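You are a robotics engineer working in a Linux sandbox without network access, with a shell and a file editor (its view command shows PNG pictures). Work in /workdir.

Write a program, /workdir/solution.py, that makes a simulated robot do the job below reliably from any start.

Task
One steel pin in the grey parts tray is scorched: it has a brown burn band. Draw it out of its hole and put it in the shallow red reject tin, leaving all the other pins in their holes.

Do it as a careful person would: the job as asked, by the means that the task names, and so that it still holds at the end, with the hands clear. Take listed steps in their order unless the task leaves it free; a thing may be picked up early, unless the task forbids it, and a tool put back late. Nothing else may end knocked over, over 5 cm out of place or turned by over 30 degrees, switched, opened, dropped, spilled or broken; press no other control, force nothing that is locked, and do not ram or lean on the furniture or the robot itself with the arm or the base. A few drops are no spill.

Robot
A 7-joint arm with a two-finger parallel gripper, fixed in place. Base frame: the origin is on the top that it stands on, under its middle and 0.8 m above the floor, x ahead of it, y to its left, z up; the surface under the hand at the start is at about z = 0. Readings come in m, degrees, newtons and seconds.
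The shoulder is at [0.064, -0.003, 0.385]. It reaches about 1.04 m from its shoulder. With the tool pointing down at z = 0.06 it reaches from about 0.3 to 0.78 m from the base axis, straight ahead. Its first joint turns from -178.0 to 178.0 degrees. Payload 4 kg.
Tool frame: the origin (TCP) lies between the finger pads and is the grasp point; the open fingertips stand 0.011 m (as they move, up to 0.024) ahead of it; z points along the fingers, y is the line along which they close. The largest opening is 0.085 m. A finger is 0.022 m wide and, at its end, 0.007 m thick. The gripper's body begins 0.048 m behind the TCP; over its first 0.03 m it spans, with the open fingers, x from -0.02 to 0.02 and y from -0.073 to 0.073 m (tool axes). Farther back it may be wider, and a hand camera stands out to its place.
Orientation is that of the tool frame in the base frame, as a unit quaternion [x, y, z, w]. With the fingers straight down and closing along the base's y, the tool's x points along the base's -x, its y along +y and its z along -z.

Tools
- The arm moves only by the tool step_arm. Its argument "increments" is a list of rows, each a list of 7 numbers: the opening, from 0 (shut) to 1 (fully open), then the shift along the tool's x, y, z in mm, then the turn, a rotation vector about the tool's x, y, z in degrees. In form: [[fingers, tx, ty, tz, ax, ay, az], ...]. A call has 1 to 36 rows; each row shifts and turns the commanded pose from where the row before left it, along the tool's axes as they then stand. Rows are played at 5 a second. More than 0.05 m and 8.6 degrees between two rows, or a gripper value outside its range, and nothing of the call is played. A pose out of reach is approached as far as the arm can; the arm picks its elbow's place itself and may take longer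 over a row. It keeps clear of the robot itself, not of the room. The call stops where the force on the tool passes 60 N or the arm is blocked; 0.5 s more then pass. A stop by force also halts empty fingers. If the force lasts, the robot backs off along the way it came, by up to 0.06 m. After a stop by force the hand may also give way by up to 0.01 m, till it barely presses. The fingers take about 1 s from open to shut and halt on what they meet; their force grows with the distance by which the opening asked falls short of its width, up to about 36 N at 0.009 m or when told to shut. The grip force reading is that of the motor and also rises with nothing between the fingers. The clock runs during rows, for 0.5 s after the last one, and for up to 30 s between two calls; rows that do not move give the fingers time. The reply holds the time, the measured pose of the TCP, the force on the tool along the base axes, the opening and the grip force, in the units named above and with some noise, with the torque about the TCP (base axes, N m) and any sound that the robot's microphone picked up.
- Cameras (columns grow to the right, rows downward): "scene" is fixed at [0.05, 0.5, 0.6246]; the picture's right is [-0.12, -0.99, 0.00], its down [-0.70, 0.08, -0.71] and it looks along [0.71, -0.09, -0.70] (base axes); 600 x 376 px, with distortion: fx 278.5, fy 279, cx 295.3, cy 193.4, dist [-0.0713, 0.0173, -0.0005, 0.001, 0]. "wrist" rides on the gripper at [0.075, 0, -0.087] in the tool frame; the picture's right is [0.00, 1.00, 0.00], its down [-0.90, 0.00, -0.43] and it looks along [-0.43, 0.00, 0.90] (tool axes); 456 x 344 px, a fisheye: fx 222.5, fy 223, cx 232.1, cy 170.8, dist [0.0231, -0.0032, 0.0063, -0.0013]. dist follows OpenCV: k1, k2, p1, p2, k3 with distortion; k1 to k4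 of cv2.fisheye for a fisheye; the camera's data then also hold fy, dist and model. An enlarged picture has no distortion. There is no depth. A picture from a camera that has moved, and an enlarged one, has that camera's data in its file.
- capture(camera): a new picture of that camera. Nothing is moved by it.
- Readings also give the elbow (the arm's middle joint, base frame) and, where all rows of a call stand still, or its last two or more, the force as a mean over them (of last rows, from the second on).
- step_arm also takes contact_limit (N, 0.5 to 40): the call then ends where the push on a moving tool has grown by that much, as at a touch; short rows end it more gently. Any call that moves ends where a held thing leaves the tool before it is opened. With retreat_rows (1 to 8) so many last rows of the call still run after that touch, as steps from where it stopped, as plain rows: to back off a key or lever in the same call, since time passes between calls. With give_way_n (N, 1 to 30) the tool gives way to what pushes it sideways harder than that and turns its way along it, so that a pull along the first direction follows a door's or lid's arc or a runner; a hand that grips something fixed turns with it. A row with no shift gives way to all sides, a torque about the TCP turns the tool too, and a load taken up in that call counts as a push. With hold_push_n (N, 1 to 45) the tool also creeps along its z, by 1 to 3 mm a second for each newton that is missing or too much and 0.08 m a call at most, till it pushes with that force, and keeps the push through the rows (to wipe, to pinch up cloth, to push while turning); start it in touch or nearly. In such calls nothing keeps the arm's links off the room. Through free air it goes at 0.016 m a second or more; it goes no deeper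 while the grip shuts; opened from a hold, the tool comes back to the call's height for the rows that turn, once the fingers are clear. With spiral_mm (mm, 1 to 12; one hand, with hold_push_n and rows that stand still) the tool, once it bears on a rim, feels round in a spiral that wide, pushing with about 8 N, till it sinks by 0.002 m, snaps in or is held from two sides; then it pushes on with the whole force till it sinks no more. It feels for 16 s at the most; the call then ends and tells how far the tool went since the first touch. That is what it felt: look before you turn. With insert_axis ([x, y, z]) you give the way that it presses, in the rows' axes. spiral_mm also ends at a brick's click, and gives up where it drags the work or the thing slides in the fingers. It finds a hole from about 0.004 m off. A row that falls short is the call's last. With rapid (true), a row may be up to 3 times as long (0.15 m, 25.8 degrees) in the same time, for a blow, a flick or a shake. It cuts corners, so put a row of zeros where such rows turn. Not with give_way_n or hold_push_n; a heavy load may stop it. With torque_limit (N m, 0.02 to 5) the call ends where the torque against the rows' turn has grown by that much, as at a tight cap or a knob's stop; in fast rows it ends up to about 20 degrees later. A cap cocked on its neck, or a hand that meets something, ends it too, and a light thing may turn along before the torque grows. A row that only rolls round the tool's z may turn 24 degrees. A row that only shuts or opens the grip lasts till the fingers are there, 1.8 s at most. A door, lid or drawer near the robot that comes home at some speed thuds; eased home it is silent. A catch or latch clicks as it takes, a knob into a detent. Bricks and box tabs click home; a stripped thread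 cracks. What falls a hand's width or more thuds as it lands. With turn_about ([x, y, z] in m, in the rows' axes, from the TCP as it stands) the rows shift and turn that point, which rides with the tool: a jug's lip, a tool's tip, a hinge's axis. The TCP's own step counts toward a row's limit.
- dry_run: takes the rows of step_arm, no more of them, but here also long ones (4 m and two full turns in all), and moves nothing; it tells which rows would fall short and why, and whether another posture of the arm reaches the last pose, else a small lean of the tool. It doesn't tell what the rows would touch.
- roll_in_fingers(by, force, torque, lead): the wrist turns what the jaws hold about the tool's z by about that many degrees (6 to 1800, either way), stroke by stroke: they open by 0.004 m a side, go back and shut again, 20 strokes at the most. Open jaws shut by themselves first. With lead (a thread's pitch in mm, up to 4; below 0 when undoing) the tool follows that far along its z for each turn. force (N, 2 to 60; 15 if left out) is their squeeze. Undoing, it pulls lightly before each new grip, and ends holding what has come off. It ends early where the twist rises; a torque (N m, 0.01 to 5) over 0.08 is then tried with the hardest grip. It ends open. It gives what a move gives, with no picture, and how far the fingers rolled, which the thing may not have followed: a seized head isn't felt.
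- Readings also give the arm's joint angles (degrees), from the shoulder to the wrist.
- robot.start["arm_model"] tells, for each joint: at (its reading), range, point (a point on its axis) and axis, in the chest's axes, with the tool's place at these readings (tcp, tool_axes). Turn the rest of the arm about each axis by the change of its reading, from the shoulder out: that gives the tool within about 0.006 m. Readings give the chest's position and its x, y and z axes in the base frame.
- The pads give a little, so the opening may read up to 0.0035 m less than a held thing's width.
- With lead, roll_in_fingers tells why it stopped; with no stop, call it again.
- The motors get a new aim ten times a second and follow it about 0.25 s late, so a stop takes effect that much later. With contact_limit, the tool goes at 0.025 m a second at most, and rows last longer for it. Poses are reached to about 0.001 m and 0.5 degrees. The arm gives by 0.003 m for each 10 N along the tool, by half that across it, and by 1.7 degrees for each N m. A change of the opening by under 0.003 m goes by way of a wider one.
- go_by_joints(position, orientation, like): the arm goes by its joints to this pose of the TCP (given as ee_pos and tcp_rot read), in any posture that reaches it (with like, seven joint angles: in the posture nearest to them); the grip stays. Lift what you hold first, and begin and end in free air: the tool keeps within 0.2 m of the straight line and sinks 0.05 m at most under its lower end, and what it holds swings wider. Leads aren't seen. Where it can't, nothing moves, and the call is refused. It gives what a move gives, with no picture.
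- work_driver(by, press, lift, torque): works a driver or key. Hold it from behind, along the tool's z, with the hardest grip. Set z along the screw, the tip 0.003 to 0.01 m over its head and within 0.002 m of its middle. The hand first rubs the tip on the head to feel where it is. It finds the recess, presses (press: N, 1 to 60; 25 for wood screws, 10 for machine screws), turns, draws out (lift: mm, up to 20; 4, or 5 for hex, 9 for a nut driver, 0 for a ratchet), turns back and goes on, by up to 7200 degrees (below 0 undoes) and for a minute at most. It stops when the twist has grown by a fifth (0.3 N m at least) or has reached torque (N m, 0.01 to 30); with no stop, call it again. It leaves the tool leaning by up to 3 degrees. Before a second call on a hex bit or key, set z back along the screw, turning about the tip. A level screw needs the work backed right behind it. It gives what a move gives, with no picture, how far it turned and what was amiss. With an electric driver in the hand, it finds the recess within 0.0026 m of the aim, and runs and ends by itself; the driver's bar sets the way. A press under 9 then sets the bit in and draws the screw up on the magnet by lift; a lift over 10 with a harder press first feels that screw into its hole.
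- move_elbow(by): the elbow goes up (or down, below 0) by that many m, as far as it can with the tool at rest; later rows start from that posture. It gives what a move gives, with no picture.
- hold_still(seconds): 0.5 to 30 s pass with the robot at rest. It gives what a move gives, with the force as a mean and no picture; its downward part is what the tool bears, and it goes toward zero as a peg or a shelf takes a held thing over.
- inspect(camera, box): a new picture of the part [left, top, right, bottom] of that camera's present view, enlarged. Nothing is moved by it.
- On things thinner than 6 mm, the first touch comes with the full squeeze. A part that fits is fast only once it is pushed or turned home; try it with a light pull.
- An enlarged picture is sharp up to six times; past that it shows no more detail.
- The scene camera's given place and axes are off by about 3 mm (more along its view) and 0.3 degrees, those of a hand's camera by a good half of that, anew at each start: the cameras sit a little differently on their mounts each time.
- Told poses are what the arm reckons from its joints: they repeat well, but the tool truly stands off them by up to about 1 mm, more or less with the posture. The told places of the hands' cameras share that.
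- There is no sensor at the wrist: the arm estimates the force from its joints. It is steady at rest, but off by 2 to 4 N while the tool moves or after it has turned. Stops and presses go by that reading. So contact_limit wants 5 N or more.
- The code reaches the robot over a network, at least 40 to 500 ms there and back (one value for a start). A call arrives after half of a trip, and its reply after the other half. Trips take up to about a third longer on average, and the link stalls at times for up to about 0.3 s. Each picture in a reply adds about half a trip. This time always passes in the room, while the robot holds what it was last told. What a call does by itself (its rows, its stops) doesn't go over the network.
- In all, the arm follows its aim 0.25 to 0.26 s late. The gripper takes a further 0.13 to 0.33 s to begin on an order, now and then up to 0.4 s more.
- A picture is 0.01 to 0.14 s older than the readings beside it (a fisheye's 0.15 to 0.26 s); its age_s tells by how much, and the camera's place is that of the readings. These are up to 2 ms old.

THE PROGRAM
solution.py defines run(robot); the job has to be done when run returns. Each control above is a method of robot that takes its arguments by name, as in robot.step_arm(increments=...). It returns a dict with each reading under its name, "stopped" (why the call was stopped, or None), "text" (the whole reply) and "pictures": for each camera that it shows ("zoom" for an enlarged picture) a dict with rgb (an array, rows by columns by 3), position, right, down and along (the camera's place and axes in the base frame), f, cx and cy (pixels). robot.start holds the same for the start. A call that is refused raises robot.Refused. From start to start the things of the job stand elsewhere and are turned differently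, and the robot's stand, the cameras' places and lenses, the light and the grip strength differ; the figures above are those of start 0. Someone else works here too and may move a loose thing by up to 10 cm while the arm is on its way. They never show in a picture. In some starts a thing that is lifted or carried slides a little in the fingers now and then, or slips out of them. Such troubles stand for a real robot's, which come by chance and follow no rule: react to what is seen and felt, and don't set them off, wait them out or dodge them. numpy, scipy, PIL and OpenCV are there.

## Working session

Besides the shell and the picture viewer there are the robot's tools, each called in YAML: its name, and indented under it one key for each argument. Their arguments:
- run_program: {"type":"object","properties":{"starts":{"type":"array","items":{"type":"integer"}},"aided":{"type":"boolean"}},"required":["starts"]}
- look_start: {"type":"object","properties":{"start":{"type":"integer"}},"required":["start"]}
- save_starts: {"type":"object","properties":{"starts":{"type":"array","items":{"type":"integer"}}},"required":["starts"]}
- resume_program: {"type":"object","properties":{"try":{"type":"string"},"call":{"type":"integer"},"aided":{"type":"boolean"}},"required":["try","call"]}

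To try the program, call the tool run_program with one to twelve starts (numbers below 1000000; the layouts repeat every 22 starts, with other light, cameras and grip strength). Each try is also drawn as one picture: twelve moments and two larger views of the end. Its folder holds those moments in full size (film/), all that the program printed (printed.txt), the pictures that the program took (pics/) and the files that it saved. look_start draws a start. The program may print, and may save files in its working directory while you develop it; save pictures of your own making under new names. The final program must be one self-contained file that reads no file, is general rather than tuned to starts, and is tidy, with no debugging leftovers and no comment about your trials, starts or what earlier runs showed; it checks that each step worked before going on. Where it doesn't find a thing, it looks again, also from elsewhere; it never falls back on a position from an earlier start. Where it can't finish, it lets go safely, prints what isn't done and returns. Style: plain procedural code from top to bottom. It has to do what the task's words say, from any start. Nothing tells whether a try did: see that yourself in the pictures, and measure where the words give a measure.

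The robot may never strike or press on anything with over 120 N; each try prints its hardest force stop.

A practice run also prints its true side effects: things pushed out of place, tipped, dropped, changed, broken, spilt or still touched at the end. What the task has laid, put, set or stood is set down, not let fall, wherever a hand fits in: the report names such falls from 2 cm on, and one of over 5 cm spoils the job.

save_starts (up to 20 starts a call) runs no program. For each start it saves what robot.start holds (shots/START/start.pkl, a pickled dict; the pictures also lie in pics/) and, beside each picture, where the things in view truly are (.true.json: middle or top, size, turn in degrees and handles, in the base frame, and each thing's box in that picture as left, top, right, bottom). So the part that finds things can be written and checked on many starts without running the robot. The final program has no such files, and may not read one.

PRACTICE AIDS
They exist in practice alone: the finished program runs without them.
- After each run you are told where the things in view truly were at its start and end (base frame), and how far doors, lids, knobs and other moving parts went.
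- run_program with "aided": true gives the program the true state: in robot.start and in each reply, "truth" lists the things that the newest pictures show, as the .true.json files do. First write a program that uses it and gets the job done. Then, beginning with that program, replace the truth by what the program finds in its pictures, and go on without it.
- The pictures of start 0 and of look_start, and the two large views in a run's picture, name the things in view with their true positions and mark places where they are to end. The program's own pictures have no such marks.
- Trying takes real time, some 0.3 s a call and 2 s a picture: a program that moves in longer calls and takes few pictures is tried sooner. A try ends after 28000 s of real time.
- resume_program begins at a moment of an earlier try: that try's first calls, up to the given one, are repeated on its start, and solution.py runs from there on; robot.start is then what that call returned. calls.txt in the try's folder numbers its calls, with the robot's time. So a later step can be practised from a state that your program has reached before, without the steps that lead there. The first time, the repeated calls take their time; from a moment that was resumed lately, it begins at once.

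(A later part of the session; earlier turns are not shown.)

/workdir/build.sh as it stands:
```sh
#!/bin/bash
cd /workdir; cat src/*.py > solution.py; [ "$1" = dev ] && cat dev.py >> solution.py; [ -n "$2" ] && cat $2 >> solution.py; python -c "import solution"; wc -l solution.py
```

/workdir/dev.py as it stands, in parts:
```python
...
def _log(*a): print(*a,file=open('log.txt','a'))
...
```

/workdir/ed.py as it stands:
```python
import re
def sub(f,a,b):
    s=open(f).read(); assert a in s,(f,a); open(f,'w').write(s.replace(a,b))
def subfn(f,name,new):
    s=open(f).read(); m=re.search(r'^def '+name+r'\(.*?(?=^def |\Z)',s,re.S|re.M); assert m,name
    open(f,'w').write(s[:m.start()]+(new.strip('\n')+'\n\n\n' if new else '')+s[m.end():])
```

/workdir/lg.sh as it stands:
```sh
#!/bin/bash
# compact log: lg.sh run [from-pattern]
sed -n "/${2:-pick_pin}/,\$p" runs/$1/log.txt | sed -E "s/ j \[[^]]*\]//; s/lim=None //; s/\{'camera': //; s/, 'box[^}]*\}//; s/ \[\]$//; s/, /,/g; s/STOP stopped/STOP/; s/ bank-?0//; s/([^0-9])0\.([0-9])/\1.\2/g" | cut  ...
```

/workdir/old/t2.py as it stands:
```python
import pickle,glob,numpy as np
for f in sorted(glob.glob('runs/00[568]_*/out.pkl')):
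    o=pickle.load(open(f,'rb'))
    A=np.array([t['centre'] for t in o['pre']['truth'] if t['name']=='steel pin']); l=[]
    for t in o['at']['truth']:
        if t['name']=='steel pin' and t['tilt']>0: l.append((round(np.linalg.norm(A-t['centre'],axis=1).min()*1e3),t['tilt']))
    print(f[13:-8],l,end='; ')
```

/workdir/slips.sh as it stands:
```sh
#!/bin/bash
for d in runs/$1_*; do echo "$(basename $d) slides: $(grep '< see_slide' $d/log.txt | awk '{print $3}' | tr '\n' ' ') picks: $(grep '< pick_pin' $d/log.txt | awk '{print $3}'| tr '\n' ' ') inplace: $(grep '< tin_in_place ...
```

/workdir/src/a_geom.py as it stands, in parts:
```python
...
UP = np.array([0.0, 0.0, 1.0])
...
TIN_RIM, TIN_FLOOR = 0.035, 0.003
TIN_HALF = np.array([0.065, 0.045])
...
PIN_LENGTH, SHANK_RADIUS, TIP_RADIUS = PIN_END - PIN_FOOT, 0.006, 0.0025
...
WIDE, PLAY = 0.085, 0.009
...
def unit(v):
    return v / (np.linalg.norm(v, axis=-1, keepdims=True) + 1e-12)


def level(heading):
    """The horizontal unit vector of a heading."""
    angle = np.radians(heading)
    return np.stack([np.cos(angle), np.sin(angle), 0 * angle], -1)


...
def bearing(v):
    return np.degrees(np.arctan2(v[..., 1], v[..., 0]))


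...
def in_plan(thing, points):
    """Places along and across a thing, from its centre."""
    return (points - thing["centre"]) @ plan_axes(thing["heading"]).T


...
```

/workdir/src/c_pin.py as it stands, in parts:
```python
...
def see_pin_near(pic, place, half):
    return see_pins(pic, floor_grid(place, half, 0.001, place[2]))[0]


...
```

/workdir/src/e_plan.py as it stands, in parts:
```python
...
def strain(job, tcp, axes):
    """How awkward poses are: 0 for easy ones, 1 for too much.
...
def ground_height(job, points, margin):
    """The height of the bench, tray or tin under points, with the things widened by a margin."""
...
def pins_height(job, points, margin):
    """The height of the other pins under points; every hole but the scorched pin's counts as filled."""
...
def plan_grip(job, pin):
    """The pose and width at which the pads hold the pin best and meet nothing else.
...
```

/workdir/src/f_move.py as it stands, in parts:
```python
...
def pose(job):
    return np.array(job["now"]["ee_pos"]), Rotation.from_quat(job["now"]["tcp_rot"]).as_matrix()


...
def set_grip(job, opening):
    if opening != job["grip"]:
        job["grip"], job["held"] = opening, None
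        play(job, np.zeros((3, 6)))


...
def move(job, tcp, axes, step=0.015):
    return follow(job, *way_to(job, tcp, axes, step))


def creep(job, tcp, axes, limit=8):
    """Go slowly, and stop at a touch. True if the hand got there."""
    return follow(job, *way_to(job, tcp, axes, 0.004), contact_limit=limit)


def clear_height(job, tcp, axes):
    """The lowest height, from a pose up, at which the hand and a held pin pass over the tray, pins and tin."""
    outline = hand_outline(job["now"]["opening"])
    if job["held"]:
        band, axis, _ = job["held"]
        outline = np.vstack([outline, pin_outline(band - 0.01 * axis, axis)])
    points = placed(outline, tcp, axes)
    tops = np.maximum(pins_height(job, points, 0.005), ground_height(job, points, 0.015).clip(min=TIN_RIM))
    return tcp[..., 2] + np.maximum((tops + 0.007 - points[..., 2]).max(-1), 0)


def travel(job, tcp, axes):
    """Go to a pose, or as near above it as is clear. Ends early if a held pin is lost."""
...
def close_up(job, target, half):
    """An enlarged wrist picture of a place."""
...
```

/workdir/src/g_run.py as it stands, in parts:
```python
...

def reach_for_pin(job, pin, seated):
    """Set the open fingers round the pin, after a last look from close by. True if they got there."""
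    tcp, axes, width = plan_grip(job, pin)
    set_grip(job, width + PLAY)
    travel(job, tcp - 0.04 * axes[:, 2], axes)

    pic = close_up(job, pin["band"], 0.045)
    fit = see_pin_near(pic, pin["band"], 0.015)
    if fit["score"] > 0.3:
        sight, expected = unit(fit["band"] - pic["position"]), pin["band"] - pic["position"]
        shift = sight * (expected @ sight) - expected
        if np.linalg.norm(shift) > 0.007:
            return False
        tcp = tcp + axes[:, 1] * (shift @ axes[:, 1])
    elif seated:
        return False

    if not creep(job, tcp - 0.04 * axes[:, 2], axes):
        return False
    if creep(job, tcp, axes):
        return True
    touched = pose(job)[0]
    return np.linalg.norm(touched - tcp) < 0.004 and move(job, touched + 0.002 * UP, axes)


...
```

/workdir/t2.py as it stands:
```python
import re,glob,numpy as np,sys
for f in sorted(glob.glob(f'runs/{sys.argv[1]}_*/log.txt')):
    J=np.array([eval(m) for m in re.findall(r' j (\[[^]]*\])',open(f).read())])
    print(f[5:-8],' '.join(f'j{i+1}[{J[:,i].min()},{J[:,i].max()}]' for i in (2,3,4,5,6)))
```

run_program:
  starts: [1,3,4,11,12,20]
  aided: true

```text
start 1: the program ran to its end; ended at 132 s after 66 calls; force stops 0; side effects: none; picture: runs/015_start1/film.png
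truly, at the start (base frame, m): scorched pin middle [0.614, -0.551, 0.056], turned -33.0 degrees; reject tin middle [0.607, -0.304, 0.018], turned -67.0 degrees; pin rack middle [0.315, -0.28, 0.013], turned -90.0 degrees
truly, at the end (base frame, m): scorched pin middle [0.635, -0.342, 0.01], turned 132.0 degrees; reject tin middle [0.607, -0.304, 0.018], turned -67.0 degrees; broken pin stub middle [0.607, -0.331, 0.01], turned -67.0 degrees; broken pin stub middle [0.617, -0.311, 0.01], turned -61.0 degrees; broken pin stub middle [0.593, -0.29, 0.01], turned -87.0 degrees; broken pin stub middle [0.601, -0.265, 0.01], turned -53.0 degrees; steel pin middle [0.678, -0.55, 0.056], turned -53.0 degrees; steel pin middle [0.646, -0.55, 0.056], turned -43.0 degrees; steel pin middle [0.678, -0.57, 0.056], turned -16.0 degrees; steel pin middle [0.646, -0.571, 0.056], turned -6.0 degrees; steel pin middle [0.614, -0.571, 0.056], turned 4.0 degrees; steel pin middle [0.678, -0.59, 0.056], turned 21.0 degrees; steel pin middle [0.646, -0.591, 0.056], turned 31.0 degrees; steel pin middle [0.615, -0.592, 0.056], turned 41.0 degrees; steel pin middle [0.679, -0.611, 0.056], turned 58.0 degrees; steel pin middle [0.647, -0.611, 0.056], turned 68.0 degrees
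Done: the scorched pin lies in the reject tin.

start 3: the program ran to its end; ended at 185 s after 89 calls; force stops 0; side effects: none; picture: runs/015_start3/film.png
truly, at the start (base frame, m): scorched pin middle [0.614, -0.551, 0.056], turned -33.0 degrees; reject tin middle [0.58, -0.296, 0.018], turned 88.0 degrees; broken pin stub middle [0.592, -0.259, 0.01], turned 79.0 degrees; broken pin stub middle [0.574, -0.282, 0.01], turned 94.0 degrees; broken pin stub middle [0.587, -0.315, 0.01], turned 68.0 degrees; broken pin stub middle [0.569, -0.334, 0.01], turned 102.0 degrees; pin rack middle [0.315, -0.28, 0.013], turned -90.0 degrees; steel pin middle [0.646, -0.55, 0.056], turned -43.0 degrees; steel pin middle [0.678, -0.55, 0.056], turned -53.0 degrees; steel pin middle [0.614, -0.571, 0.056], turned 4.0 degrees; steel pin middle [0.646, -0.571, 0.056], turned -6.0 degrees; steel pin middle [0.678, -0.57, 0.056], turned -16.0 degrees; steel pin middle [0.615, -0.592, 0.056], turned 41.0 degrees; steel pin middle [0.646, -0.591, 0.056], turned 31.0 degrees; steel pin middle [0.678, -0.59, 0.056], turned 21.0 degrees; steel pin middle [0.615, -0.612, 0.056], turned 78.0 degrees
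truly, at the end (base frame, m): scorched pin middle [0.573, -0.299, 0.01], turned 120.0 degrees; reject tin middle [0.58, -0.296, 0.018], turned 88.0 degrees; broken pin stub middle [0.569, -0.335, 0.01], turned 102.0 degrees; broken pin stub middle [0.574, -0.282, 0.01], turned 94.0 degrees; broken pin stub middle [0.587, -0.315, 0.01], turned 68.0 degrees; broken pin stub middle [0.592, -0.259, 0.01], turned 79.0 degrees; pin rack middle [0.315, -0.28, 0.013], turned -90.0 degrees; steel pin middle [0.646, -0.55, 0.056], turned -43.0 degrees; steel pin middle [0.614, -0.571, 0.056], turned 4.0 degrees; steel pin middle [0.678, -0.55, 0.056], turned -53.0 degrees; steel pin middle [0.646, -0.571, 0.056], turned -6.0 degrees; steel pin middle [0.615, -0.592, 0.056], turned 41.0 degrees; steel pin middle [0.678, -0.57, 0.056], turned -16.0 degrees; steel pin middle [0.646, -0.591, 0.056], turned 31.0 degrees; steel pin middle [0.615, -0.612, 0.056], turned 78.0 degrees; steel pin middle [0.678, -0.59, 0.056], turned 21.0 degrees
Done: the scorched pin lies in the reject tin.

start 4: the program ran to its end; ended at 302 s after 140 calls; force stops 0; side effects: none; picture: runs/015_start4/film.png
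truly, at the start (base frame, m): scorched pin middle [0.451, 0.614, 0.056], turned 57.0 degrees; reject tin middle [0.185, 0.595, 0.018], turned -17.0 degrees; broken pin stub middle [0.165, 0.593, 0.01], turned -37.0 degrees; broken pin stub middle [0.151, 0.616, 0.01], turned -3.0 degrees; pin rack middle [0.18, 0.315, 0.013], turned 0.0 degrees; broken pin stub middle [0.201, 0.597, 0.01], turned -11.0 degrees; broken pin stub middle [0.218, 0.573, 0.01], turned -26.0 degrees
truly, at the end (base frame, m): scorched pin middle [0.184, 0.59, 0.01], turned -172.0 degrees; reject tin middle [0.185, 0.595, 0.018], turned -17.0 degrees; broken pin stub middle [0.151, 0.616, 0.01], turned -3.0 degrees; broken pin stub middle [0.204, 0.598, 0.01], turned -8.0 degrees; broken pin stub middle [0.165, 0.593, 0.01], turned -37.0 degrees; broken pin stub middle [0.218, 0.573, 0.01], turned -26.0 degrees; steel pin middle [0.45, 0.646, 0.056], turned 47.0 degrees; steel pin middle [0.45, 0.678, 0.056], turned 37.0 degrees; steel pin middle [0.471, 0.646, 0.056], turned 84.0 degrees; steel pin middle [0.47, 0.678, 0.056], turned 74.0 degrees; steel pin middle [0.471, 0.614, 0.056], turned 94.0 degrees; steel pin middle [0.491, 0.647, 0.056], turned 121.0 degrees; steel pin middle [0.49, 0.678, 0.056], turned 111.0 degrees; steel pin middle [0.491, 0.615, 0.056], turned 131.0 degrees; steel pin middle [0.511, 0.647, 0.056], turned 158.0 degrees; steel pin middle [0.511, 0.679, 0.056], turned 148.0 degrees
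Done: the scorched pin lies in the reject tin.

start 11: the program ran to its end; ended at 314 s after 158 calls; force stops 0; side effects: none; picture: runs/015_start11/film.png
truly, at the start (base frame, m): scorched pin middle [0.501, 0.614, 0.056], turned 57.0 degrees; reject tin middle [0.331, 0.565, 0.018], turned 103.0 degrees; pin rack middle [0.23, 0.315, 0.013], turned 0.0 degrees; broken pin stub middle [0.33, 0.525, 0.01], turned 117.0 degrees; broken pin stub middle [0.342, 0.549, 0.01], turned 83.0 degrees; broken pin stub middle [0.321, 0.578, 0.01], turned 108.0 degrees; broken pin stub middle [0.334, 0.604, 0.01], turned 94.0 degrees
truly, at the end (base frame, m): scorched pin middle [0.343, 0.583, 0.01], turned 59.0 degrees; reject tin middle [0.332, 0.565, 0.018], turned 103.0 degrees; broken pin stub middle [0.331, 0.525, 0.01], turned 117.0 degrees; broken pin stub middle [0.343, 0.549, 0.01], turned 83.0 degrees; broken pin stub middle [0.323, 0.574, 0.01], turned 108.0 degrees; broken pin stub middle [0.335, 0.612, 0.01], turned 90.0 degrees; steel pin middle [0.521, 0.614, 0.056], turned 94.0 degrees; steel pin middle [0.501, 0.646, 0.056], turned 51.0 degrees; steel pin middle [0.521, 0.646, 0.056], turned 84.0 degrees; steel pin middle [0.541, 0.615, 0.056], turned 131.0 degrees; steel pin middle [0.5, 0.678, 0.056], turned 37.0 degrees; steel pin middle [0.541, 0.647, 0.056], turned 121.0 degrees; pin rack middle [0.23, 0.315, 0.013], turned 0.0 degrees; steel pin middle [0.562, 0.615, 0.056], turned 168.0 degrees; steel pin middle [0.52, 0.678, 0.056], turned 74.0 degrees; steel pin middle [0.561, 0.647, 0.056], turned 158.0 degrees
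Done: the scorched pin lies in the reject tin.

start 12: the program ran to its end; ended at 177 s after 88 calls; force stops 0; side effects: none; picture: runs/015_start12/film.png
truly, at the start (base frame, m): scorched pin middle [0.614, -0.551, 0.056], turned -33.0 degrees; reject tin middle [0.592, -0.323, 0.018], turned 29.0 degrees; pin rack middle [0.315, -0.28, 0.013], turned -90.0 degrees; broken pin stub middle [0.553, -0.333, 0.01], turned 43.0 degrees; broken pin stub middle [0.58, -0.338, 0.01], turned 9.0 degrees; broken pin stub middle [0.601, -0.31, 0.01], turned 35.0 degrees; broken pin stub middle [0.63, -0.314, 0.01], turned 20.0 degrees; steel pin middle [0.614, -0.571, 0.056], turned 4.0 degrees; steel pin middle [0.646, -0.55, 0.056], turned -43.0 degrees; steel pin middle [0.615, -0.591, 0.056], turned 41.0 degrees; steel pin middle [0.646, -0.571, 0.056], turned -6.0 degrees; steel pin middle [0.615, -0.612, 0.056], turned 78.0 degrees; steel pin middle [0.678, -0.55, 0.056], turned -53.0 degrees; steel pin middle [0.647, -0.591, 0.056], turned 31.0 degrees
truly, at the end (base frame, m): scorched pin middle [0.598, -0.326, 0.01], turned 60.0 degrees; reject tin middle [0.592, -0.323, 0.018], turned 29.0 degrees; broken pin stub middle [0.553, -0.333, 0.01], turned 43.0 degrees; broken pin stub middle [0.58, -0.338, 0.01], turned 9.0 degrees; broken pin stub middle [0.602, -0.308, 0.01], turned 36.0 degrees; broken pin stub middle [0.63, -0.314, 0.01], turned 20.0 degrees; pin rack middle [0.315, -0.28, 0.013], turned -90.0 degrees; steel pin middle [0.646, -0.55, 0.056], turned -43.0 degrees; steel pin middle [0.614, -0.571, 0.056], turned 4.0 degrees; steel pin middle [0.678, -0.55, 0.056], turned -53.0 degrees; steel pin middle [0.646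, -0.571, 0.056], turned -6.0 degrees; steel pin middle [0.615, -0.591, 0.056], turned 41.0 degrees; steel pin middle [0.678, -0.57, 0.056], turned -16.0 degrees; steel pin middle [0.647, -0.591, 0.056], turned 31.0 degrees; steel pin middle [0.615, -0.612, 0.056], turned 78.0 degrees; steel pin middle [0.678, -0.59, 0.056], turned 21.0 degrees
Done: the scorched pin lies in the reject tin.

start 20: the program ran to its end; ended at 192 s after 89 calls; force stops 0; side effects: none; picture: runs/015_start20/film.png
truly, at the start (base frame, m): scorched pin middle [0.614, -0.551, 0.056], turned -33.0 degrees; reject tin middle [0.529, -0.21, 0.018], turned 103.0 degrees; pin rack middle [0.315, -0.28, 0.013], turned -90.0 degrees; parts tray middle [0.552, -0.669, 0.02], turned -89.0 degrees; steel pin middle [0.614, -0.571, 0.056], turned 4.0 degrees; steel pin middle [0.615, -0.592, 0.056], turned 41.0 degrees; steel pin middle [0.615, -0.612, 0.056], turned 78.0 degrees; steel pin middle [0.615, -0.632, 0.056], turned 115.0 degrees; broken pin stub middle [0.528, -0.25, 0.01], turned 117.0 degrees; steel pin middle [0.646, -0.55, 0.056], turned -43.0 degrees; steel pin middle [0.616, -0.652, 0.056], turned 152.0 degrees; steel pin middle [0.646, -0.571, 0.056], turned -6.0 degrees; steel pin middle [0.646, -0.591, 0.056], turned 31.0 degrees; steel pin middle [0.616, -0.673, 0.056], turned -171.0 degrees; steel pin middle [0.647, -0.611, 0.056], turned 68.0 degrees
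truly, at the end (base frame, m): scorched pin middle [0.554, -0.211, 0.01], turned 43.0 degrees; reject tin middle [0.529, -0.21, 0.018], turned 103.0 degrees; broken pin stub middle [0.528, -0.25, 0.01], turned 117.0 degrees; broken pin stub middle [0.515, -0.187, 0.01], turned -70.0 degrees; broken pin stub middle [0.541, -0.228, 0.01], turned 83.0 degrees; broken pin stub middle [0.531, -0.171, 0.01], turned 94.0 degrees; pin rack middle [0.315, -0.28, 0.013], turned -90.0 degrees; steel pin middle [0.646, -0.55, 0.056], turned -43.0 degrees; steel pin middle [0.614, -0.571, 0.056], turned 4.0 degrees; steel pin middle [0.646, -0.571, 0.056], turned -6.0 degrees; steel pin middle [0.615, -0.592, 0.056], turned 41.0 degrees; steel pin middle [0.646, -0.591, 0.056], turned 31.0 degrees; steel pin middle [0.615, -0.612, 0.056], turned 78.0 degrees; steel pin middle [0.647, -0.611, 0.056], turned 68.0 degrees; steel pin middle [0.615, -0.632, 0.056], turned 115.0 degrees; steel pin middle [0.647, -0.632, 0.056], turned 105.0 degrees
Done: the scorched pin lies in the reject tin.
```

```bash
cd /workdir && ./slips.sh 015; python t2.py 015; cat > ev.sh <<'E'
#!/bin/bash
# events of a run
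./lg.sh $1 "${2:-DROP}" | awk '/^< find_pin|plan_grip|DROP|pick_pin (T|F)|STOP|out of reach|tin_in_place False/{print} /capture .scene/{print}' | sed -E "s/,\('rej.*//; s/ t=[^ ]*//; s/ sight=.*//; s/: the force on the tool.*//" | cut -c1-130
E
chmod +x ev.sh; for s in 4 11; do echo == $s; ./ev.sh 015_start$s; done
```

```text
015_start1 slides:  picks: False True  inplace:  tri: 71 78 55  tray: 11 28 56 54  reach: 0 
015_start11 slides: 0.0000  picks: False False True False True  inplace: True  tri: 67 70 73 79 76 78 78 71 72 53  tray: 22 37 53 57 53 55  reach: 1 
015_start12 slides: 0.0010  picks: False True True  inplace: True  tri: 70 74 67 69  tray: 11 37 40 42  reach: 0 
015_start20 slides: 0.0000  picks: False True True  inplace: True  tri: 68 58 72 63  tray: 60 28 54 51  reach: 0 
015_start3 slides: -0.0010  picks: False True True  inplace: True  tri: 65 72 77 70  tray: 40 41 49 53  reach: 0 
015_start4 slides: 0.0000  picks: False False True False True  inplace: True  tri: 70 68 79 67 72 66  tray: 90 11 43 43 43 43  reach: 0 
015_start1 j3[-53,-14] j4[28,98] j5[14,70] j6[24,82] j7[-18,100]
015_start11 j3[-33,36] j4[1,98] j5[-38,43] j6[25,93] j7[-123,130]
015_start12 j3[-52,-1] j4[47,96] j5[-9,72] j6[26,70] j7[-118,105]
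015_start20 j3[-56,-13] j4[16,103] j5[-5,67] j6[32,97] j7[-59,137]
015_start3 j3[-44,17] j4[23,102] j5[-20,52] j6[21,76] j7[-117,126]
015_start4 j3[-32,45] j4[10,99] j5[-51,26] j6[26,101] j7[-125,125]
== 4
!!! DROP at row 1 8
  #25 capture 'scene'} [('sco',[.416,.615,.073],57.0,0)
< pick_pin False
< find_pin {band=[.4184,.616,.0728] axis=[.0352,.0016,.9994] score=.6830
< plan_grip ([.4077,.6159,.0705],R(h0 lean35),.0120)
< pick_pin False
< find_pin {band=[.4223,.6545,.0443] axis=[-.1861,.9815,.0443] score=.7906
< plan_grip ([.422,.6558,.0674],R(h101 lean9),.0120)
< pick_pin True
!!! DROP at row 7 24
  #76 capture 'scene'} [('sco',[.37,.621,.006],-109.0,90)
< find_pin {band=[.3646,.6224,.0037] axis=[-.9352,.3511,-.0462] score=.6788
< plan_grip ([.3409,.6305,.026],R(h-19 lean0),.0050)
< pick_pin False
< find_pin {band=[.2879,.6582,.0036] axis=[-.9444,.328,.0236] score=.7294
< plan_grip ([.298,.6542,.026],R(h-19 lean0),.0120)
< pick_pin True
  #125 rows=11 lim=6 [.1852,.5813,.0386] R(h-79 lean-0) F [-2.5,-1.2,.0] op .012 29.7 STOP in row 10
< find_pin {band=[.1829,.5944,.0086] axis=[-.128,.99,-.0595] score=.6613
== 11
!!! DROP at row 4 8
  #25 capture 'scene'} [('sco',[.388,.648,.006],-124.0,90)
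< pick_pin False
< find_pin {band=[.3872,.6538,.0033] axis=[-.8097,.5861,-.0286] score=.7011
< plan_grip ([.3943,.6442,.0282],R(h145 lean0 bank-8),.0120)
< pick_pin False
  #89 rows=7 [.4469,.6164,.111] R(h-30 lean-17 bank1) F [1.1,-.1,.7] op .0851 .1  ['out of reach,approached as far as the arm can:
< find_pin {band=[.4327,.7266,.0037] axis=[-.5239,.8518,-.0004] score=.7828
< plan_grip ([.4345,.7194,.028],R(h-67 lean-35),.0120)
< pick_pin True
!!! DROP at row 1 15
  #101 capture 'scene'} [('sco',[.406,.707,.006],31.0,90)
< find_pin {band=[.406,.7135,.0053] axis=[-.5136,.8581,-.0008] score=.7119
< plan_grip ([.4112,.7026,.0284],R(h116 lean26),.0120)
< pick_pin False
< find_pin {band=[.403,.7133,.006] axis=[-.5205,.8536,.0212] score=.7211
< plan_grip ([.4086,.7028,.0284],R(h116 lean26),.0120)
< pick_pin True
  #144 rows=11 lim=6 [.3465,.576,.0436] R(h161 lean26) F [.4,1.3,.6] op .0119 42.8 STOP in row 10
< find_pin {band=[.3416,.5875,.01] axis=[-.7985,.5841,-.1459] score=.5301
```

```bash
cd /workdir && cat > fp.sh <<'E'
#!/bin/bash
# failed picks
./lg.sh $1 pick_pin | awk '/plan_grip/{b=""} {b=b"\n"$0} /pick_pin False/{if (b!~/DROP/) print b}' | sed -E "s/,\('rej.*//; s/ t=[^ ]*//; s/spot=.*//; s/: the force on the tool.*//" | cut -c1-140
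E
chmod +x fp.sh; ./fp.sh 015_start4; ./fp.sh 015_start11
```

```text
< plan_grip ([.4077,.6159,.0705],R(h0 lean35),.0120)
  #42 rows=3 [.428,.541,.1341] R(h1 lean27) F [-1.8,-.9,-.4] op .0212 .0  
  #43 rows=4 [.3849,.6157,.1115] R(h0 lean35) F [1.1,-.2,.1] op .0212 .0  
  #44 rows=1 [.3847,.6151,.1031] R(h0 lean35) F [.5,-2.7,.3] op .0212 .0  
  #45 inspect 'wrist' [('sco',[.421,.651,.046],-172.0,90)
< see_pins {band=[.4651,.6258,.0572] axis=[.333,-.4406,.8337] score=.0594 
  #46 rows=1 lim=8 [.3842,.6158,.103] R(h1 lean35) F [2.5,1.6,.7] op .0212 .2  
  #47 rows=11 lim=8 [.4081,.6161,.072] R(h1 lean35) F [-3.5,.7,-.3] op .0212 .2  
  #48 rows=3 [.408,.616,.0719] R(h1 lean35) F [-2.6,.8,-1.0] op .0 23.1  
  #49 rows=3 [.4079,.616,.0719] R(h1 lean35) F [-2.2,1.2,-1.1] op .0208 .1  
  #50 rows=6 [.3852,.6159,.1046] R(h1 lean35) F [-1.3,.2,-.5] op .0208 .1  
< pick_pin False

< plan_grip ([.3409,.6305,.026],R(h-19 lean0),.0050)
  #90 rows=3 [.4098,.5365,.0871] R(h-9 lean-35) F [.5,1.4,1.8] op .014 .1  
  #91 rows=7 [.3406,.6305,.0718] R(h-19 lean0) F [-1.6,1.2,3.2] op .014 .0  
  #92 rows=1 [.3407,.6312,.0651] R(h-19 lean0) F [-.7,.6,.5] op .014 .0  
  #93 inspect 'wrist' [('sco',[.289,.656,.006],-110.0,90)
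< see_pins {band=[.3475,.6282,.0368] axis=[.9907,-.0958,-.0967] score=.0576 
  #94 rows=1 lim=8 [.3406,.6292,.0661] R(h-19 lean-0) F [-.2,.4,.8] op .014 .1  
  #95 rows=11 lim=8 [.3411,.6301,.0262] R(h-19 lean0) F [2.8,2.1,1.7] op .014 .1  
  #96 rows=3 [.3412,.6302,.0265] R(h-19 lean0) F [1.9,2.4,1.8] op .0 24.4  
  #97 rows=3 [.3412,.6302,.0265] R(h-19 lean0) F [1.6,2.8,1.8] op .014 .1  
  #98 rows=6 [.3413,.6303,.0671] R(h-19 lean0) F [.7,1.5,.4] op .014 .0  
< pick_pin False

< plan_grip ([.3943,.6442,.0282],R(h145 lean0 bank-8),.0120)
  #42 rows=3 [.3915,.572,.1013] R(h-9 lean9) F [-.9,-.3,.8] op .0211 .1  
  #43 rows=28 [.3898,.6401,.0688] R(h145 lean-0 bank-8) F [-6.4,.7,.0] op .0211 .1  
  #44 inspect 'wrist' [('sco',[.431,.72,.006],32.0,90)
< see_pins {band=[.3874,.645,.0351] axis=[.3599,.9257,-.1159] score=.0420 
  #45 rows=1 lim=8 [.3913,.6394,.0692] R(h145 lean0 bank-8) F [-.4,-.5,.9] op .0211 .0  
  #46 rows=11 lim=8 [.3946,.6441,.0265] R(h145 lean0 bank-8) F [-.6,2.2,1.8] op .0211 .0  
  #47 rows=3 [.3946,.6445,.0269] R(h145 lean0 bank-8) F [-1.7,.8,1.6] op .0 32.1  
  #48 rows=3 [.3946,.6444,.0269] R(h145 lean0 bank-8) F [-1.9,.8,1.2] op .0208 .1  
  #49 rows=5 [.3919,.6404,.0669] R(h145 lean0 bank-8) F [.7,1.2,1.0] op .0208 .0  
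< pick_pin False

< plan_grip ([.4112,.7026,.0284],R(h116 lean26),.0120)
  #113 rows=3 [.3899,.6302,.0956] R(h-10 lean9) F [6.4,-1.2,-1.2] op .0215 .1  
  #114 rows=35 [.4191,.6873,.0747] R(h117 lean26) F [2.1,1.2,-2.0] op .0215 .0  
  #115 inspect 'wrist' [('sco',[.406,.707,.006],31.0,90)
< see_pins {band=[.3974,.7148,-.0026] axis=[-.5126,.8585,.0117] score=.7151 
  #116 rows=6 [.4268,.6709,.1098] R(h117 lean26) F [2.7,.1,-1.2] op .0215 .0  
< pick_pin False
```

```bash
cd /workdir && python - <<'E'
from ed import *
A,C,P,M,G=('src/%s.py'%n for n in('a_geom','c_pin','e_plan','f_move','g_run'))
sub(M,'''    tops = np.maximum(pins_height(job, points, 0.005), ground_height(job, points, 0.015).clip(min=TIN_RIM))
''','''    # Once it has left its hole and the hand, the scorched pin may stand on end anywhere.
    stray = PIN_LENGTH if job["hole"] is not None and not job["held"] else 0
    tops = np.maximum(pins_height(job, points, 0.005), ground_height(job, points, 0.015) + stray).clip(min=TIN_RIM)
''')
subfn(G,'reach_for_pin','''
def reach_for_pin(job, pin):
    """Set the open fingers round the pin, after a last look from close by. True if they got there."""
    tcp, axes, width = plan_grip(job, pin)
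    back = -0.04 * axes[:, 2]
    set_grip(job, width + PLAY)
    travel(job, tcp + back, axes)
    if not creep(job, tcp + back, axes):
        return False

    pic = close_up(job, pin["band"], 0.045)
    fit = see_pin_near(pic, pin["band"], 0.015)
    ray = np.linspace(pin["band"], pic["position"], 50)
    if (ground_height(job, ray, SHANK_RADIUS) < ray[:, 2]).all():
        sight, expected = unit(fit["band"] - pic["position"]), pin["band"] - pic["position"]
        shift = sight * (expected @ sight) - expected
        if fit["score"] < 0.3 or np.linalg.norm(shift) > 0.01:
            return False
        tcp = tcp + axes[:, 1] * (shift @ axes[:, 1])
        creep(job, tcp + back, axes)

    if creep(job, tcp, axes):
        return True
    touched = pose(job)[0]
    return np.linalg.norm(touched - tcp) < 0.004 and move(job, touched + 0.002 * UP, axes)
''')
sub(G,"reach_for_pin(job, pin, seated)","reach_for_pin(job, pin)")
E
cat > hook_tin.py <<'E'

# simulated moved tin: falsify the remembered place before the carry
_rng=np.random.default_rng()
_lay=lay_pin
_ST={'n':1}
def lay_pin(job):
    if _ST['n']:
        _ST['n']-=1
        while True:
            d=level(_rng.uniform(0,360))*_rng.choice([0.015,0.04,0.07,0.1]); t=dict(job['tin'],centre=job['tin']['centre']+d,heading=job['tin']['heading']+_rng.uniform(-20,20))
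            if np.abs(in_plan(job['tray'],t['centre']))[0]>0.28 and np.linalg.norm(t['centre'])<0.75: break
        _log('!!! TIN',d,t['heading']-job['tin']['heading']); job['tin']=t
    return _lay(job)
E
./build.sh dev hook_tin.py
```

```text
973 solution.py
```

run_program:
  starts: [13,14,15,16,17,18]
  aided: true

```text
start 13: the program ran to its end; ended at 92 s after 53 calls; force stops 0; side effects: none; picture: runs/016_start13/film.png
truly, at the start (base frame, m): scorched pin middle [0.451, 0.614, 0.056], turned 57.0 degrees; reject tin middle [0.13, 0.64, 0.018], turned -41.0 degrees; pin rack middle [0.18, 0.315, 0.013], turned 0.0 degrees; broken pin stub middle [0.151, 0.607, 0.01], turned -50.0 degrees; broken pin stub middle [0.145, 0.636, 0.01], turned -35.0 degrees; broken pin stub middle [0.111, 0.646, 0.01], turned -61.0 degrees; broken pin stub middle [0.107, 0.673, 0.01], turned -27.0 degrees
truly, at the end (base frame, m): scorched pin middle [0.128, 0.633, 0.018], turned 75.0 degrees; reject tin middle [0.13, 0.64, 0.018], turned -41.0 degrees; broken pin stub middle [0.151, 0.607, 0.01], turned -50.0 degrees; broken pin stub middle [0.145, 0.636, 0.01], turned -35.0 degrees; broken pin stub middle [0.111, 0.646, 0.01], turned -61.0 degrees; broken pin stub middle [0.107, 0.673, 0.01], turned -27.0 degrees; pin rack middle [0.18, 0.315, 0.013], turned 0.0 degrees; steel pin middle [0.45, 0.646, 0.056], turned 47.0 degrees; steel pin middle [0.45, 0.678, 0.056], turned 37.0 degrees; steel pin middle [0.471, 0.614, 0.056], turned 94.0 degrees; steel pin middle [0.471, 0.646, 0.056], turned 84.0 degrees; steel pin middle [0.47, 0.678, 0.056], turned 74.0 degrees; steel pin middle [0.491, 0.615, 0.056], turned 131.0 degrees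; steel pin middle [0.491, 0.647, 0.056], turned 121.0 degrees; steel pin middle [0.49, 0.678, 0.056], turned 111.0 degrees; steel pin middle [0.512, 0.615, 0.056], turned 168.0 degrees
Done: the scorched pin lies in the reject tin.

start 14: the program ran to its end; ended at 108 s after 48 calls; force stops 0; side effects: none; picture: runs/016_start14/film.png
truly, at the start (base frame, m): scorched pin middle [0.501, 0.614, 0.056], turned 57.0 degrees; reject tin middle [0.245, 0.5, 0.018], turned -142.0 degrees; pin rack middle [0.23, 0.315, 0.013], turned 0.0 degrees
truly, at the end (base frame, m): scorched pin middle [0.263, 0.522, 0.01], turned 39.0 degrees; reject tin middle [0.245, 0.5, 0.018], turned -142.0 degrees; broken pin stub middle [0.237, 0.485, 0.01], turned -136.0 degrees; broken pin stub middle [0.209, 0.485, 0.01], turned -151.0 degrees; broken pin stub middle [0.293, 0.521, 0.01], turned 53.0 degrees; broken pin stub middle [0.232, 0.51, 0.01], turned 18.0 degrees; pin rack middle [0.23, 0.315, 0.013], turned 0.0 degrees; steel pin middle [0.521, 0.614, 0.056], turned 94.0 degrees; steel pin middle [0.5, 0.646, 0.056], turned 47.0 degrees; steel pin middle [0.541, 0.615, 0.056], turned 131.0 degrees; steel pin middle [0.521, 0.646, 0.056], turned 84.0 degrees; steel pin middle [0.5, 0.678, 0.056], turned 37.0 degrees; steel pin middle [0.562, 0.615, 0.056], turned 168.0 degrees; steel pin middle [0.541, 0.647, 0.056], turned 121.0 degrees; steel pin middle [0.52, 0.678, 0.056], turned 74.0 degrees; steel pin middle [0.561, 0.647, 0.056], turned 158.0 degrees
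Done: the scorched pin lies in the reject tin.

start 15: the program ran to its end; ended at 98 s after 52 calls; force stops 0; side effects: none; picture: runs/016_start15/film.png
truly, at the start (base frame, m): scorched pin middle [0.614, -0.551, 0.056], turned -33.0 degrees; reject tin middle [0.679, -0.313, 0.018], turned -146.0 degrees; broken pin stub middle [0.642, -0.325, 0.01], turned -155.0 degrees; pin rack middle [0.315, -0.28, 0.013], turned -90.0 degrees; broken pin stub middle [0.671, -0.327, 0.01], turned -140.0 degrees; broken pin stub middle [0.69, -0.297, 0.01], turned -166.0 degrees; broken pin stub middle [0.716, -0.3, 0.01], turned -132.0 degrees; steel pin middle [0.646, -0.55, 0.056], turned -43.0 degrees; steel pin middle [0.614, -0.571, 0.056], turned 4.0 degrees; steel pin middle [0.678, -0.55, 0.056], turned -53.0 degrees; steel pin middle [0.646, -0.571, 0.056], turned -6.0 degrees; steel pin middle [0.615, -0.592, 0.056], turned 41.0 degrees; steel pin middle [0.678, -0.57, 0.056], turned -16.0 degrees; steel pin middle [0.646, -0.591, 0.056], turned 31.0 degrees
truly, at the end (base frame, m): scorched pin middle [0.689, -0.322, 0.015], turned 150.0 degrees; reject tin middle [0.679, -0.313, 0.018], turned -146.0 degrees; broken pin stub middle [0.642, -0.325, 0.01], turned -155.0 degrees; broken pin stub middle [0.662, -0.303, 0.01], turned -167.0 degrees; broken pin stub middle [0.669, -0.328, 0.01], turned -140.0 degrees; broken pin stub middle [0.721, -0.299, 0.01], turned -135.0 degrees; steel pin middle [0.646, -0.55, 0.056], turned -43.0 degrees; steel pin middle [0.678, -0.55, 0.056], turned -53.0 degrees; steel pin middle [0.614, -0.571, 0.056], turned 4.0 degrees; steel pin middle [0.646, -0.571, 0.056], turned -6.0 degrees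; steel pin middle [0.678, -0.57, 0.056], turned -16.0 degrees; steel pin middle [0.615, -0.592, 0.056], turned 41.0 degrees; steel pin middle [0.646, -0.591, 0.056], turned 31.0 degrees; steel pin middle [0.678, -0.59, 0.056], turned 21.0 degrees; steel pin middle [0.615, -0.612, 0.056], turned 78.0 degrees; steel pin middle [0.647, -0.611, 0.056], turned 68.0 degrees
Done: the scorched pin lies in the reject tin.

start 16: the program ran to its end; ended at 91 s after 50 calls; force stops 0; side effects: none; picture: runs/016_start16/film.png
truly, at the start (base frame, m): scorched pin middle [0.501, 0.614, 0.056], turned 57.0 degrees; reject tin middle [0.195, 0.692, 0.018], turned 90.0 degrees; pin rack middle [0.23, 0.315, 0.013], turned 0.0 degrees
truly, at the end (base frame, m): scorched pin middle [0.183, 0.674, 0.01], turned 43.0 degrees; reject tin middle [0.195, 0.692, 0.018], turned 90.0 degrees; broken pin stub middle [0.184, 0.653, 0.01], turned 103.0 degrees; broken pin stub middle [0.204, 0.675, 0.01], turned 70.0 degrees; broken pin stub middle [0.188, 0.706, 0.01], turned 96.0 degrees; broken pin stub middle [0.206, 0.73, 0.01], turned 81.0 degrees; pin rack middle [0.23, 0.315, 0.013], turned 0.0 degrees; steel pin middle [0.5, 0.646, 0.056], turned 47.0 degrees; steel pin middle [0.5, 0.678, 0.056], turned 37.0 degrees; steel pin middle [0.521, 0.614, 0.056], turned 94.0 degrees; steel pin middle [0.521, 0.646, 0.056], turned 84.0 degrees; steel pin middle [0.52, 0.678, 0.056], turned 74.0 degrees; steel pin middle [0.541, 0.615, 0.056], turned 131.0 degrees; steel pin middle [0.541, 0.647, 0.056], turned 121.0 degrees; steel pin middle [0.54, 0.678, 0.056], turned 111.0 degrees; steel pin middle [0.562, 0.615, 0.056], turned 168.0 degrees
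Done: the scorched pin lies in the reject tin.

start 17: the program ran to its end; ended at 111 s after 50 calls; force stops 0; side effects: none; picture: runs/016_start17/film.png
truly, at the start (base frame, m): scorched pin middle [0.501, 0.614, 0.056], turned 57.0 degrees; reject tin middle [0.148, 0.605, 0.018], turned -69.0 degrees; broken pin stub middle [0.151, 0.566, 0.01], turned -78.0 degrees; broken pin stub middle [0.159, 0.594, 0.01], turned -63.0 degrees; broken pin stub middle [0.134, 0.619, 0.01], turned -89.0 degrees; broken pin stub middle [0.144, 0.645, 0.01], turned -55.0 degrees; pin rack middle [0.23, 0.315, 0.013], turned 0.0 degrees
truly, at the end (base frame, m): scorched pin middle [0.147, 0.615, 0.01], turned -88.0 degrees; reject tin middle [0.148, 0.605, 0.018], turned -69.0 degrees; broken pin stub middle [0.144, 0.645, 0.01], turned -55.0 degrees; broken pin stub middle [0.134, 0.626, 0.01], turned -85.0 degrees; broken pin stub middle [0.161, 0.597, 0.01], turned -62.0 degrees; broken pin stub middle [0.151, 0.566, 0.01], turned -78.0 degrees; steel pin middle [0.5, 0.678, 0.056], turned 37.0 degrees; steel pin middle [0.5, 0.646, 0.056], turned 47.0 degrees; steel pin middle [0.52, 0.678, 0.056], turned 74.0 degrees; steel pin middle [0.521, 0.646, 0.056], turned 84.0 degrees; steel pin middle [0.521, 0.614, 0.056], turned 94.0 degrees; steel pin middle [0.54, 0.678, 0.056], turned 111.0 degrees; pin rack middle [0.23, 0.315, 0.013], turned 0.0 degrees; steel pin middle [0.541, 0.647, 0.056], turned 121.0 degrees; steel pin middle [0.541, 0.615, 0.056], turned 131.0 degrees; loader power cable middle [-0.01, 0.996, 0.271]
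Done: the scorched pin lies in the reject tin.

start 18: the program ran to its end; ended at 90 s after 49 calls; force stops 0; side effects: none; picture: runs/016_start18/film.png
truly, at the start (base frame, m): scorched pin middle [0.501, 0.614, 0.056], turned 57.0 degrees; reject tin middle [0.325, 0.617, 0.018], turned -90.0 degrees; pin rack middle [0.23, 0.315, 0.013], turned 0.0 degrees; broken pin stub middle [0.314, 0.579, 0.01], turned -99.0 degrees; broken pin stub middle [0.332, 0.603, 0.01], turned -84.0 degrees; broken pin stub middle [0.317, 0.635, 0.01], turned -110.0 degrees; broken pin stub middle [0.335, 0.656, 0.01], turned -76.0 degrees
truly, at the end (base frame, m): scorched pin middle [0.316, 0.605, 0.019], turned 30.0 degrees; reject tin middle [0.325, 0.617, 0.018], turned -90.0 degrees; broken pin stub middle [0.314, 0.579, 0.01], turned -99.0 degrees; broken pin stub middle [0.332, 0.6, 0.01], turned -78.0 degrees; broken pin stub middle [0.317, 0.635, 0.01], turned -110.0 degrees; broken pin stub middle [0.335, 0.656, 0.01], turned -76.0 degrees; steel pin middle [0.521, 0.614, 0.056], turned 94.0 degrees; steel pin middle [0.5, 0.678, 0.056], turned 37.0 degrees; steel pin middle [0.541, 0.615, 0.056], turned 131.0 degrees; steel pin middle [0.52, 0.678, 0.056], turned 74.0 degrees; pin rack middle [0.23, 0.315, 0.013], turned 0.0 degrees; steel pin middle [0.562, 0.615, 0.056], turned 168.0 degrees; steel pin middle [0.54, 0.678, 0.056], turned 111.0 degrees; steel pin middle [0.582, 0.615, 0.056], turned -155.0 degrees; steel pin middle [0.561, 0.679, 0.056], turned 148.0 degrees; steel pin middle [0.602, 0.616, 0.056], turned -118.0 degrees
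Done: the scorched pin lies in the reject tin.
```

```bash
cd /workdir && ./slips.sh 016; python t2.py 016; grep -h '!!!' runs/016*/log.txt; cat > hook_wall.py <<'E'

# lays the pin against the outside of the tin's wall first
_lay=lay_pin
_ST={'n':1}
def lay_pin(job):
    if not _ST['n']: return _lay(job)
    _ST['n']-=1; tin=job['tin']; C=[]
    for k in range(4):
        n=level(tin['heading']+90*k); p=tin['centre']+n*(TIN_HALF[k%2]+0.034)
        for s in(-90,90):
            R=Rotation.from_euler('ZYX',[bearing(n)+s,215,0],degrees=True).as_matrix()
            C.append((strain(job,p+0.035*UP,R)+5*(np.abs(in_plan(job['tray'],p))[0]<0.25)+np.linalg.norm(p-job['tray']['centre']),p,R,n))
    c,p,R,n=min(C,key=lambda c:c[0]); _log('!!! DROP wall',c)
    travel(job,p+0.03*UP,R); creep(job,p+0.031*UP,R,6); set_grip(job,0.016); move(job,p+0.028*UP,R); move(job,p+0.028*UP-0.011*n,R,0.012); move(job,p+0.1*UP,R)
    job['robot'].capture(camera='scene')
E
./build.sh dev hook_wall.py
```

```text
016_start13 slides: -0.0020 -0.0010  picks: True  inplace: False True  tri: 65 57  tray: 25 24 32 44  reach: 0 
016_start14 slides: -0.0010 -0.0010  picks: True  inplace: False True  tri: 67 70  tray: 77 38 51  reach: 0 
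016_start15 slides: 0.0000 0.0000  picks: True  inplace: False True  tri: 72 67  tray: 23 54 54  reach: 0 
016_start16 slides: 0.0000 0.0000  picks: True  inplace: False True  tri: 71 66  tray: 37 27 42  reach: 0 
016_start17 slides: -0.0020 0.0000  picks: True  inplace: False True  tri: 72 58  tray: 47 15 49  reach: 0 
016_start18 slides: -0.0010 0.0000  picks: True  inplace: False True  tri: 71 63  tray: 64 22 41  reach: 0 
016_start13 j3[-32,22] j4[40,101] j5[-29,26] j6[22,77] j7[80,117]
016_start14 j3[-54,11] j4[43,109] j5[-22,58] j6[23,64] j7[-89,93]
016_start15 j3[-46,-6] j4[40,98] j5[4,56] j6[22,76] j7[66,102]
016_start16 j3[-29,21] j4[39,95] j5[-32,24] j6[22,77] j7[87,105]
016_start17 j3[-37,18] j4[45,105] j5[-18,28] j6[21,71] j7[78,104]
016_start18 j3[-30,22] j4[46,97] j5[-25,23] j6[21,66] j7[85,106]
!!! TIN [-0.00010045  0.03999987  0.        ] -4.713826236283268
!!! TIN [0.05772383 0.08165758 0.        ] 7.774990824785988
!!! TIN [-0.02029068  0.03447156  0.        ] 14.699862268921613
!!! TIN [-0.03818677 -0.01190674  0.        ] -10.372804563368248
!!! TIN [-0.04244614 -0.0556626   0.        ] -17.388559419279318
!!! TIN [-0.03969246  0.0049506   0.        ] -17.7906345744654
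975 solution.py
```

run_program:
  starts: [5,6,7,9]
  aided: true

```text
start 5: the program ran to its end; ended at 139 s after 70 calls; force stops 0; side effects: none; picture: runs/017_start5/film.png
truly, at the start (base frame, m): scorched pin middle [0.614, -0.551, 0.056], turned -33.0 degrees; reject tin middle [0.477, -0.208, 0.018], turned 66.0 degrees; pin rack middle [0.315, -0.28, 0.013], turned -90.0 degrees; broken pin stub middle [0.452, -0.239, 0.01], turned 80.0 degrees
truly, at the end (base frame, m): scorched pin middle [0.483, -0.206, 0.01], turned -78.0 degrees; reject tin middle [0.477, -0.208, 0.018], turned 66.0 degrees; broken pin stub middle [0.477, -0.228, 0.01], turned 47.0 degrees; broken pin stub middle [0.502, -0.178, 0.01], turned 57.0 degrees; broken pin stub middle [0.477, -0.19, 0.01], turned 74.0 degrees; broken pin stub middle [0.452, -0.239, 0.01], turned 80.0 degrees; pin rack middle [0.315, -0.28, 0.013], turned -90.0 degrees; steel pin middle [0.646, -0.55, 0.056], turned -43.0 degrees; steel pin middle [0.678, -0.55, 0.056], turned -53.0 degrees; steel pin middle [0.614, -0.571, 0.056], turned 4.0 degrees; steel pin middle [0.646, -0.571, 0.056], turned -6.0 degrees; steel pin middle [0.678, -0.57, 0.056], turned -16.0 degrees; steel pin middle [0.615, -0.591, 0.056], turned 41.0 degrees; steel pin middle [0.647, -0.591, 0.056], turned 31.0 degrees; steel pin middle [0.678, -0.59, 0.056], turned 21.0 degrees; steel pin middle [0.615, -0.612, 0.056], turned 78.0 degrees
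Done: the scorched pin lies in the reject tin.

start 6: the program ran to its end; ended at 177 s after 88 calls; force stops 0; side effects: none; picture: runs/017_start6/film.png
truly, at the start (base frame, m): scorched pin middle [0.501, 0.614, 0.056], turned 57.0 degrees; reject tin middle [0.189, 0.601, 0.018], turned -10.0 degrees; pin rack middle [0.23, 0.315, 0.013], turned 0.0 degrees; broken pin stub middle [0.224, 0.584, 0.01], turned -19.0 degrees; broken pin stub middle [0.17, 0.597, 0.01], turned -30.0 degrees; broken pin stub middle [0.204, 0.605, 0.01], turned -4.0 degrees; broken pin stub middle [0.153, 0.617, 0.01], turned 4.0 degrees
truly, at the end (base frame, m): scorched pin middle [0.193, 0.59, 0.019], turned 110.0 degrees; reject tin middle [0.189, 0.601, 0.018], turned -10.0 degrees; broken pin stub middle [0.204, 0.605, 0.01], turned -4.0 degrees; broken pin stub middle [0.224, 0.584, 0.01], turned -19.0 degrees; broken pin stub middle [0.153, 0.617, 0.01], turned 4.0 degrees; broken pin stub middle [0.17, 0.597, 0.01], turned -30.0 degrees; steel pin middle [0.5, 0.678, 0.056], turned 37.0 degrees; steel pin middle [0.5, 0.646, 0.056], turned 47.0 degrees; steel pin middle [0.52, 0.678, 0.056], turned 74.0 degrees; steel pin middle [0.521, 0.646, 0.056], turned 84.0 degrees; steel pin middle [0.521, 0.614, 0.056], turned 94.0 degrees; steel pin middle [0.541, 0.647, 0.056], turned 121.0 degrees; steel pin middle [0.541, 0.615, 0.056], turned 131.0 degrees; steel pin middle [0.562, 0.615, 0.056], turned 168.0 degrees; pin rack middle [0.23, 0.315, 0.013], turned 0.0 degrees; loader power cable middle [-0.01, 0.996, 0.271]
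truly, parts that move: trigger lock turns from 0 (shut) to 30 (open) degrees: -0 at the start, -0 to -0 on the way, -0 at the end
Done: the scorched pin lies in the reject tin.

start 7: the program ran to its end; ended at 135 s after 71 calls; force stops 0; side effects: none; picture: runs/017_start7/film.png
truly, at the start (base frame, m): scorched pin middle [0.451, 0.614, 0.056], turned 57.0 degrees; reject tin middle [0.13, 0.584, 0.018], turned -115.0 degrees; pin rack middle [0.18, 0.315, 0.013], turned 0.0 degrees; broken pin stub middle [0.13, 0.568, 0.01], turned -109.0 degrees; broken pin stub middle [0.104, 0.555, 0.01], turned -124.0 degrees; broken pin stub middle [0.131, 0.604, 0.01], turned -135.0 degrees; broken pin stub middle [0.155, 0.615, 0.01], turned -101.0 degrees; steel pin middle [0.471, 0.614, 0.056], turned 94.0 degrees; steel pin middle [0.45, 0.646, 0.056], turned 47.0 degrees; steel pin middle [0.491, 0.615, 0.056], turned 131.0 degrees; steel pin middle [0.471, 0.646, 0.056], turned 84.0 degrees; steel pin middle [0.45, 0.678, 0.056], turned 37.0 degrees; steel pin middle [0.512, 0.615, 0.056], turned 168.0 degrees; steel pin middle [0.491, 0.647, 0.056], turned 121.0 degrees; steel pin middle [0.47, 0.678, 0.056], turned 74.0 degrees; steel pin middle [0.532, 0.615, 0.056], turned -155.0 degrees
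truly, at the end (base frame, m): scorched pin middle [0.138, 0.586, 0.01], turned -85.0 degrees; reject tin middle [0.13, 0.584, 0.018], turned -115.0 degrees; broken pin stub middle [0.155, 0.615, 0.01], turned -101.0 degrees; broken pin stub middle [0.131, 0.605, 0.01], turned -133.0 degrees; broken pin stub middle [0.13, 0.568, 0.01], turned -109.0 degrees; broken pin stub middle [0.104, 0.555, 0.01], turned -124.0 degrees; steel pin middle [0.45, 0.678, 0.056], turned 37.0 degrees; steel pin middle [0.451, 0.645, 0.056], turned 50.0 degrees; steel pin middle [0.471, 0.614, 0.056], turned 94.0 degrees; steel pin middle [0.491, 0.615, 0.056], turned 131.0 degrees; pin rack middle [0.18, 0.315, 0.013], turned 0.0 degrees; steel pin middle [0.551, 0.679, 0.056], turned -138.0 degrees; steel pin middle [0.552, 0.648, 0.056], turned -128.0 degrees; steel pin middle [0.552, 0.616, 0.056], turned -118.0 degrees; steel pin middle [0.571, 0.68, 0.056], turned -101.0 degrees; steel pin middle [0.572, 0.648, 0.056], turned -91.0 degrees
Done: the scorched pin lies in the reject tin.

start 9: the program ran to its end; ended at 142 s after 70 calls; force stops 0; side effects: none; picture: runs/017_start9/film.png
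truly, at the start (base frame, m): scorched pin middle [0.451, 0.614, 0.056], turned 57.0 degrees; reject tin middle [0.146, 0.662, 0.018], turned 72.0 degrees; broken pin stub middle [0.124, 0.629, 0.01], turned 86.0 degrees; pin rack middle [0.18, 0.315, 0.013], turned 0.0 degrees; broken pin stub middle [0.148, 0.642, 0.01], turned 52.0 degrees; broken pin stub middle [0.144, 0.678, 0.01], turned 78.0 degrees; broken pin stub middle [0.168, 0.694, 0.01], turned 63.0 degrees
truly, at the end (base frame, m): scorched pin middle [0.148, 0.66, 0.01], turned -99.0 degrees; reject tin middle [0.146, 0.662, 0.018], turned 72.0 degrees; broken pin stub middle [0.124, 0.628, 0.01], turned 86.0 degrees; broken pin stub middle [0.143, 0.636, 0.01], turned 49.0 degrees; broken pin stub middle [0.143, 0.682, 0.01], turned 89.0 degrees; broken pin stub middle [0.168, 0.694, 0.01], turned 63.0 degrees; pin rack middle [0.18, 0.315, 0.013], turned 0.0 degrees; steel pin middle [0.45, 0.646, 0.056], turned 47.0 degrees; steel pin middle [0.45, 0.678, 0.056], turned 37.0 degrees; steel pin middle [0.471, 0.614, 0.056], turned 94.0 degrees; steel pin middle [0.471, 0.646, 0.056], turned 84.0 degrees; steel pin middle [0.47, 0.678, 0.056], turned 74.0 degrees; steel pin middle [0.491, 0.615, 0.056], turned 131.0 degrees; steel pin middle [0.491, 0.647, 0.056], turned 121.0 degrees; steel pin middle [0.49, 0.678, 0.056], turned 111.0 degrees; steel pin middle [0.512, 0.615, 0.056], turned 168.0 degrees
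Done: the scorched pin lies in the reject tin.
```

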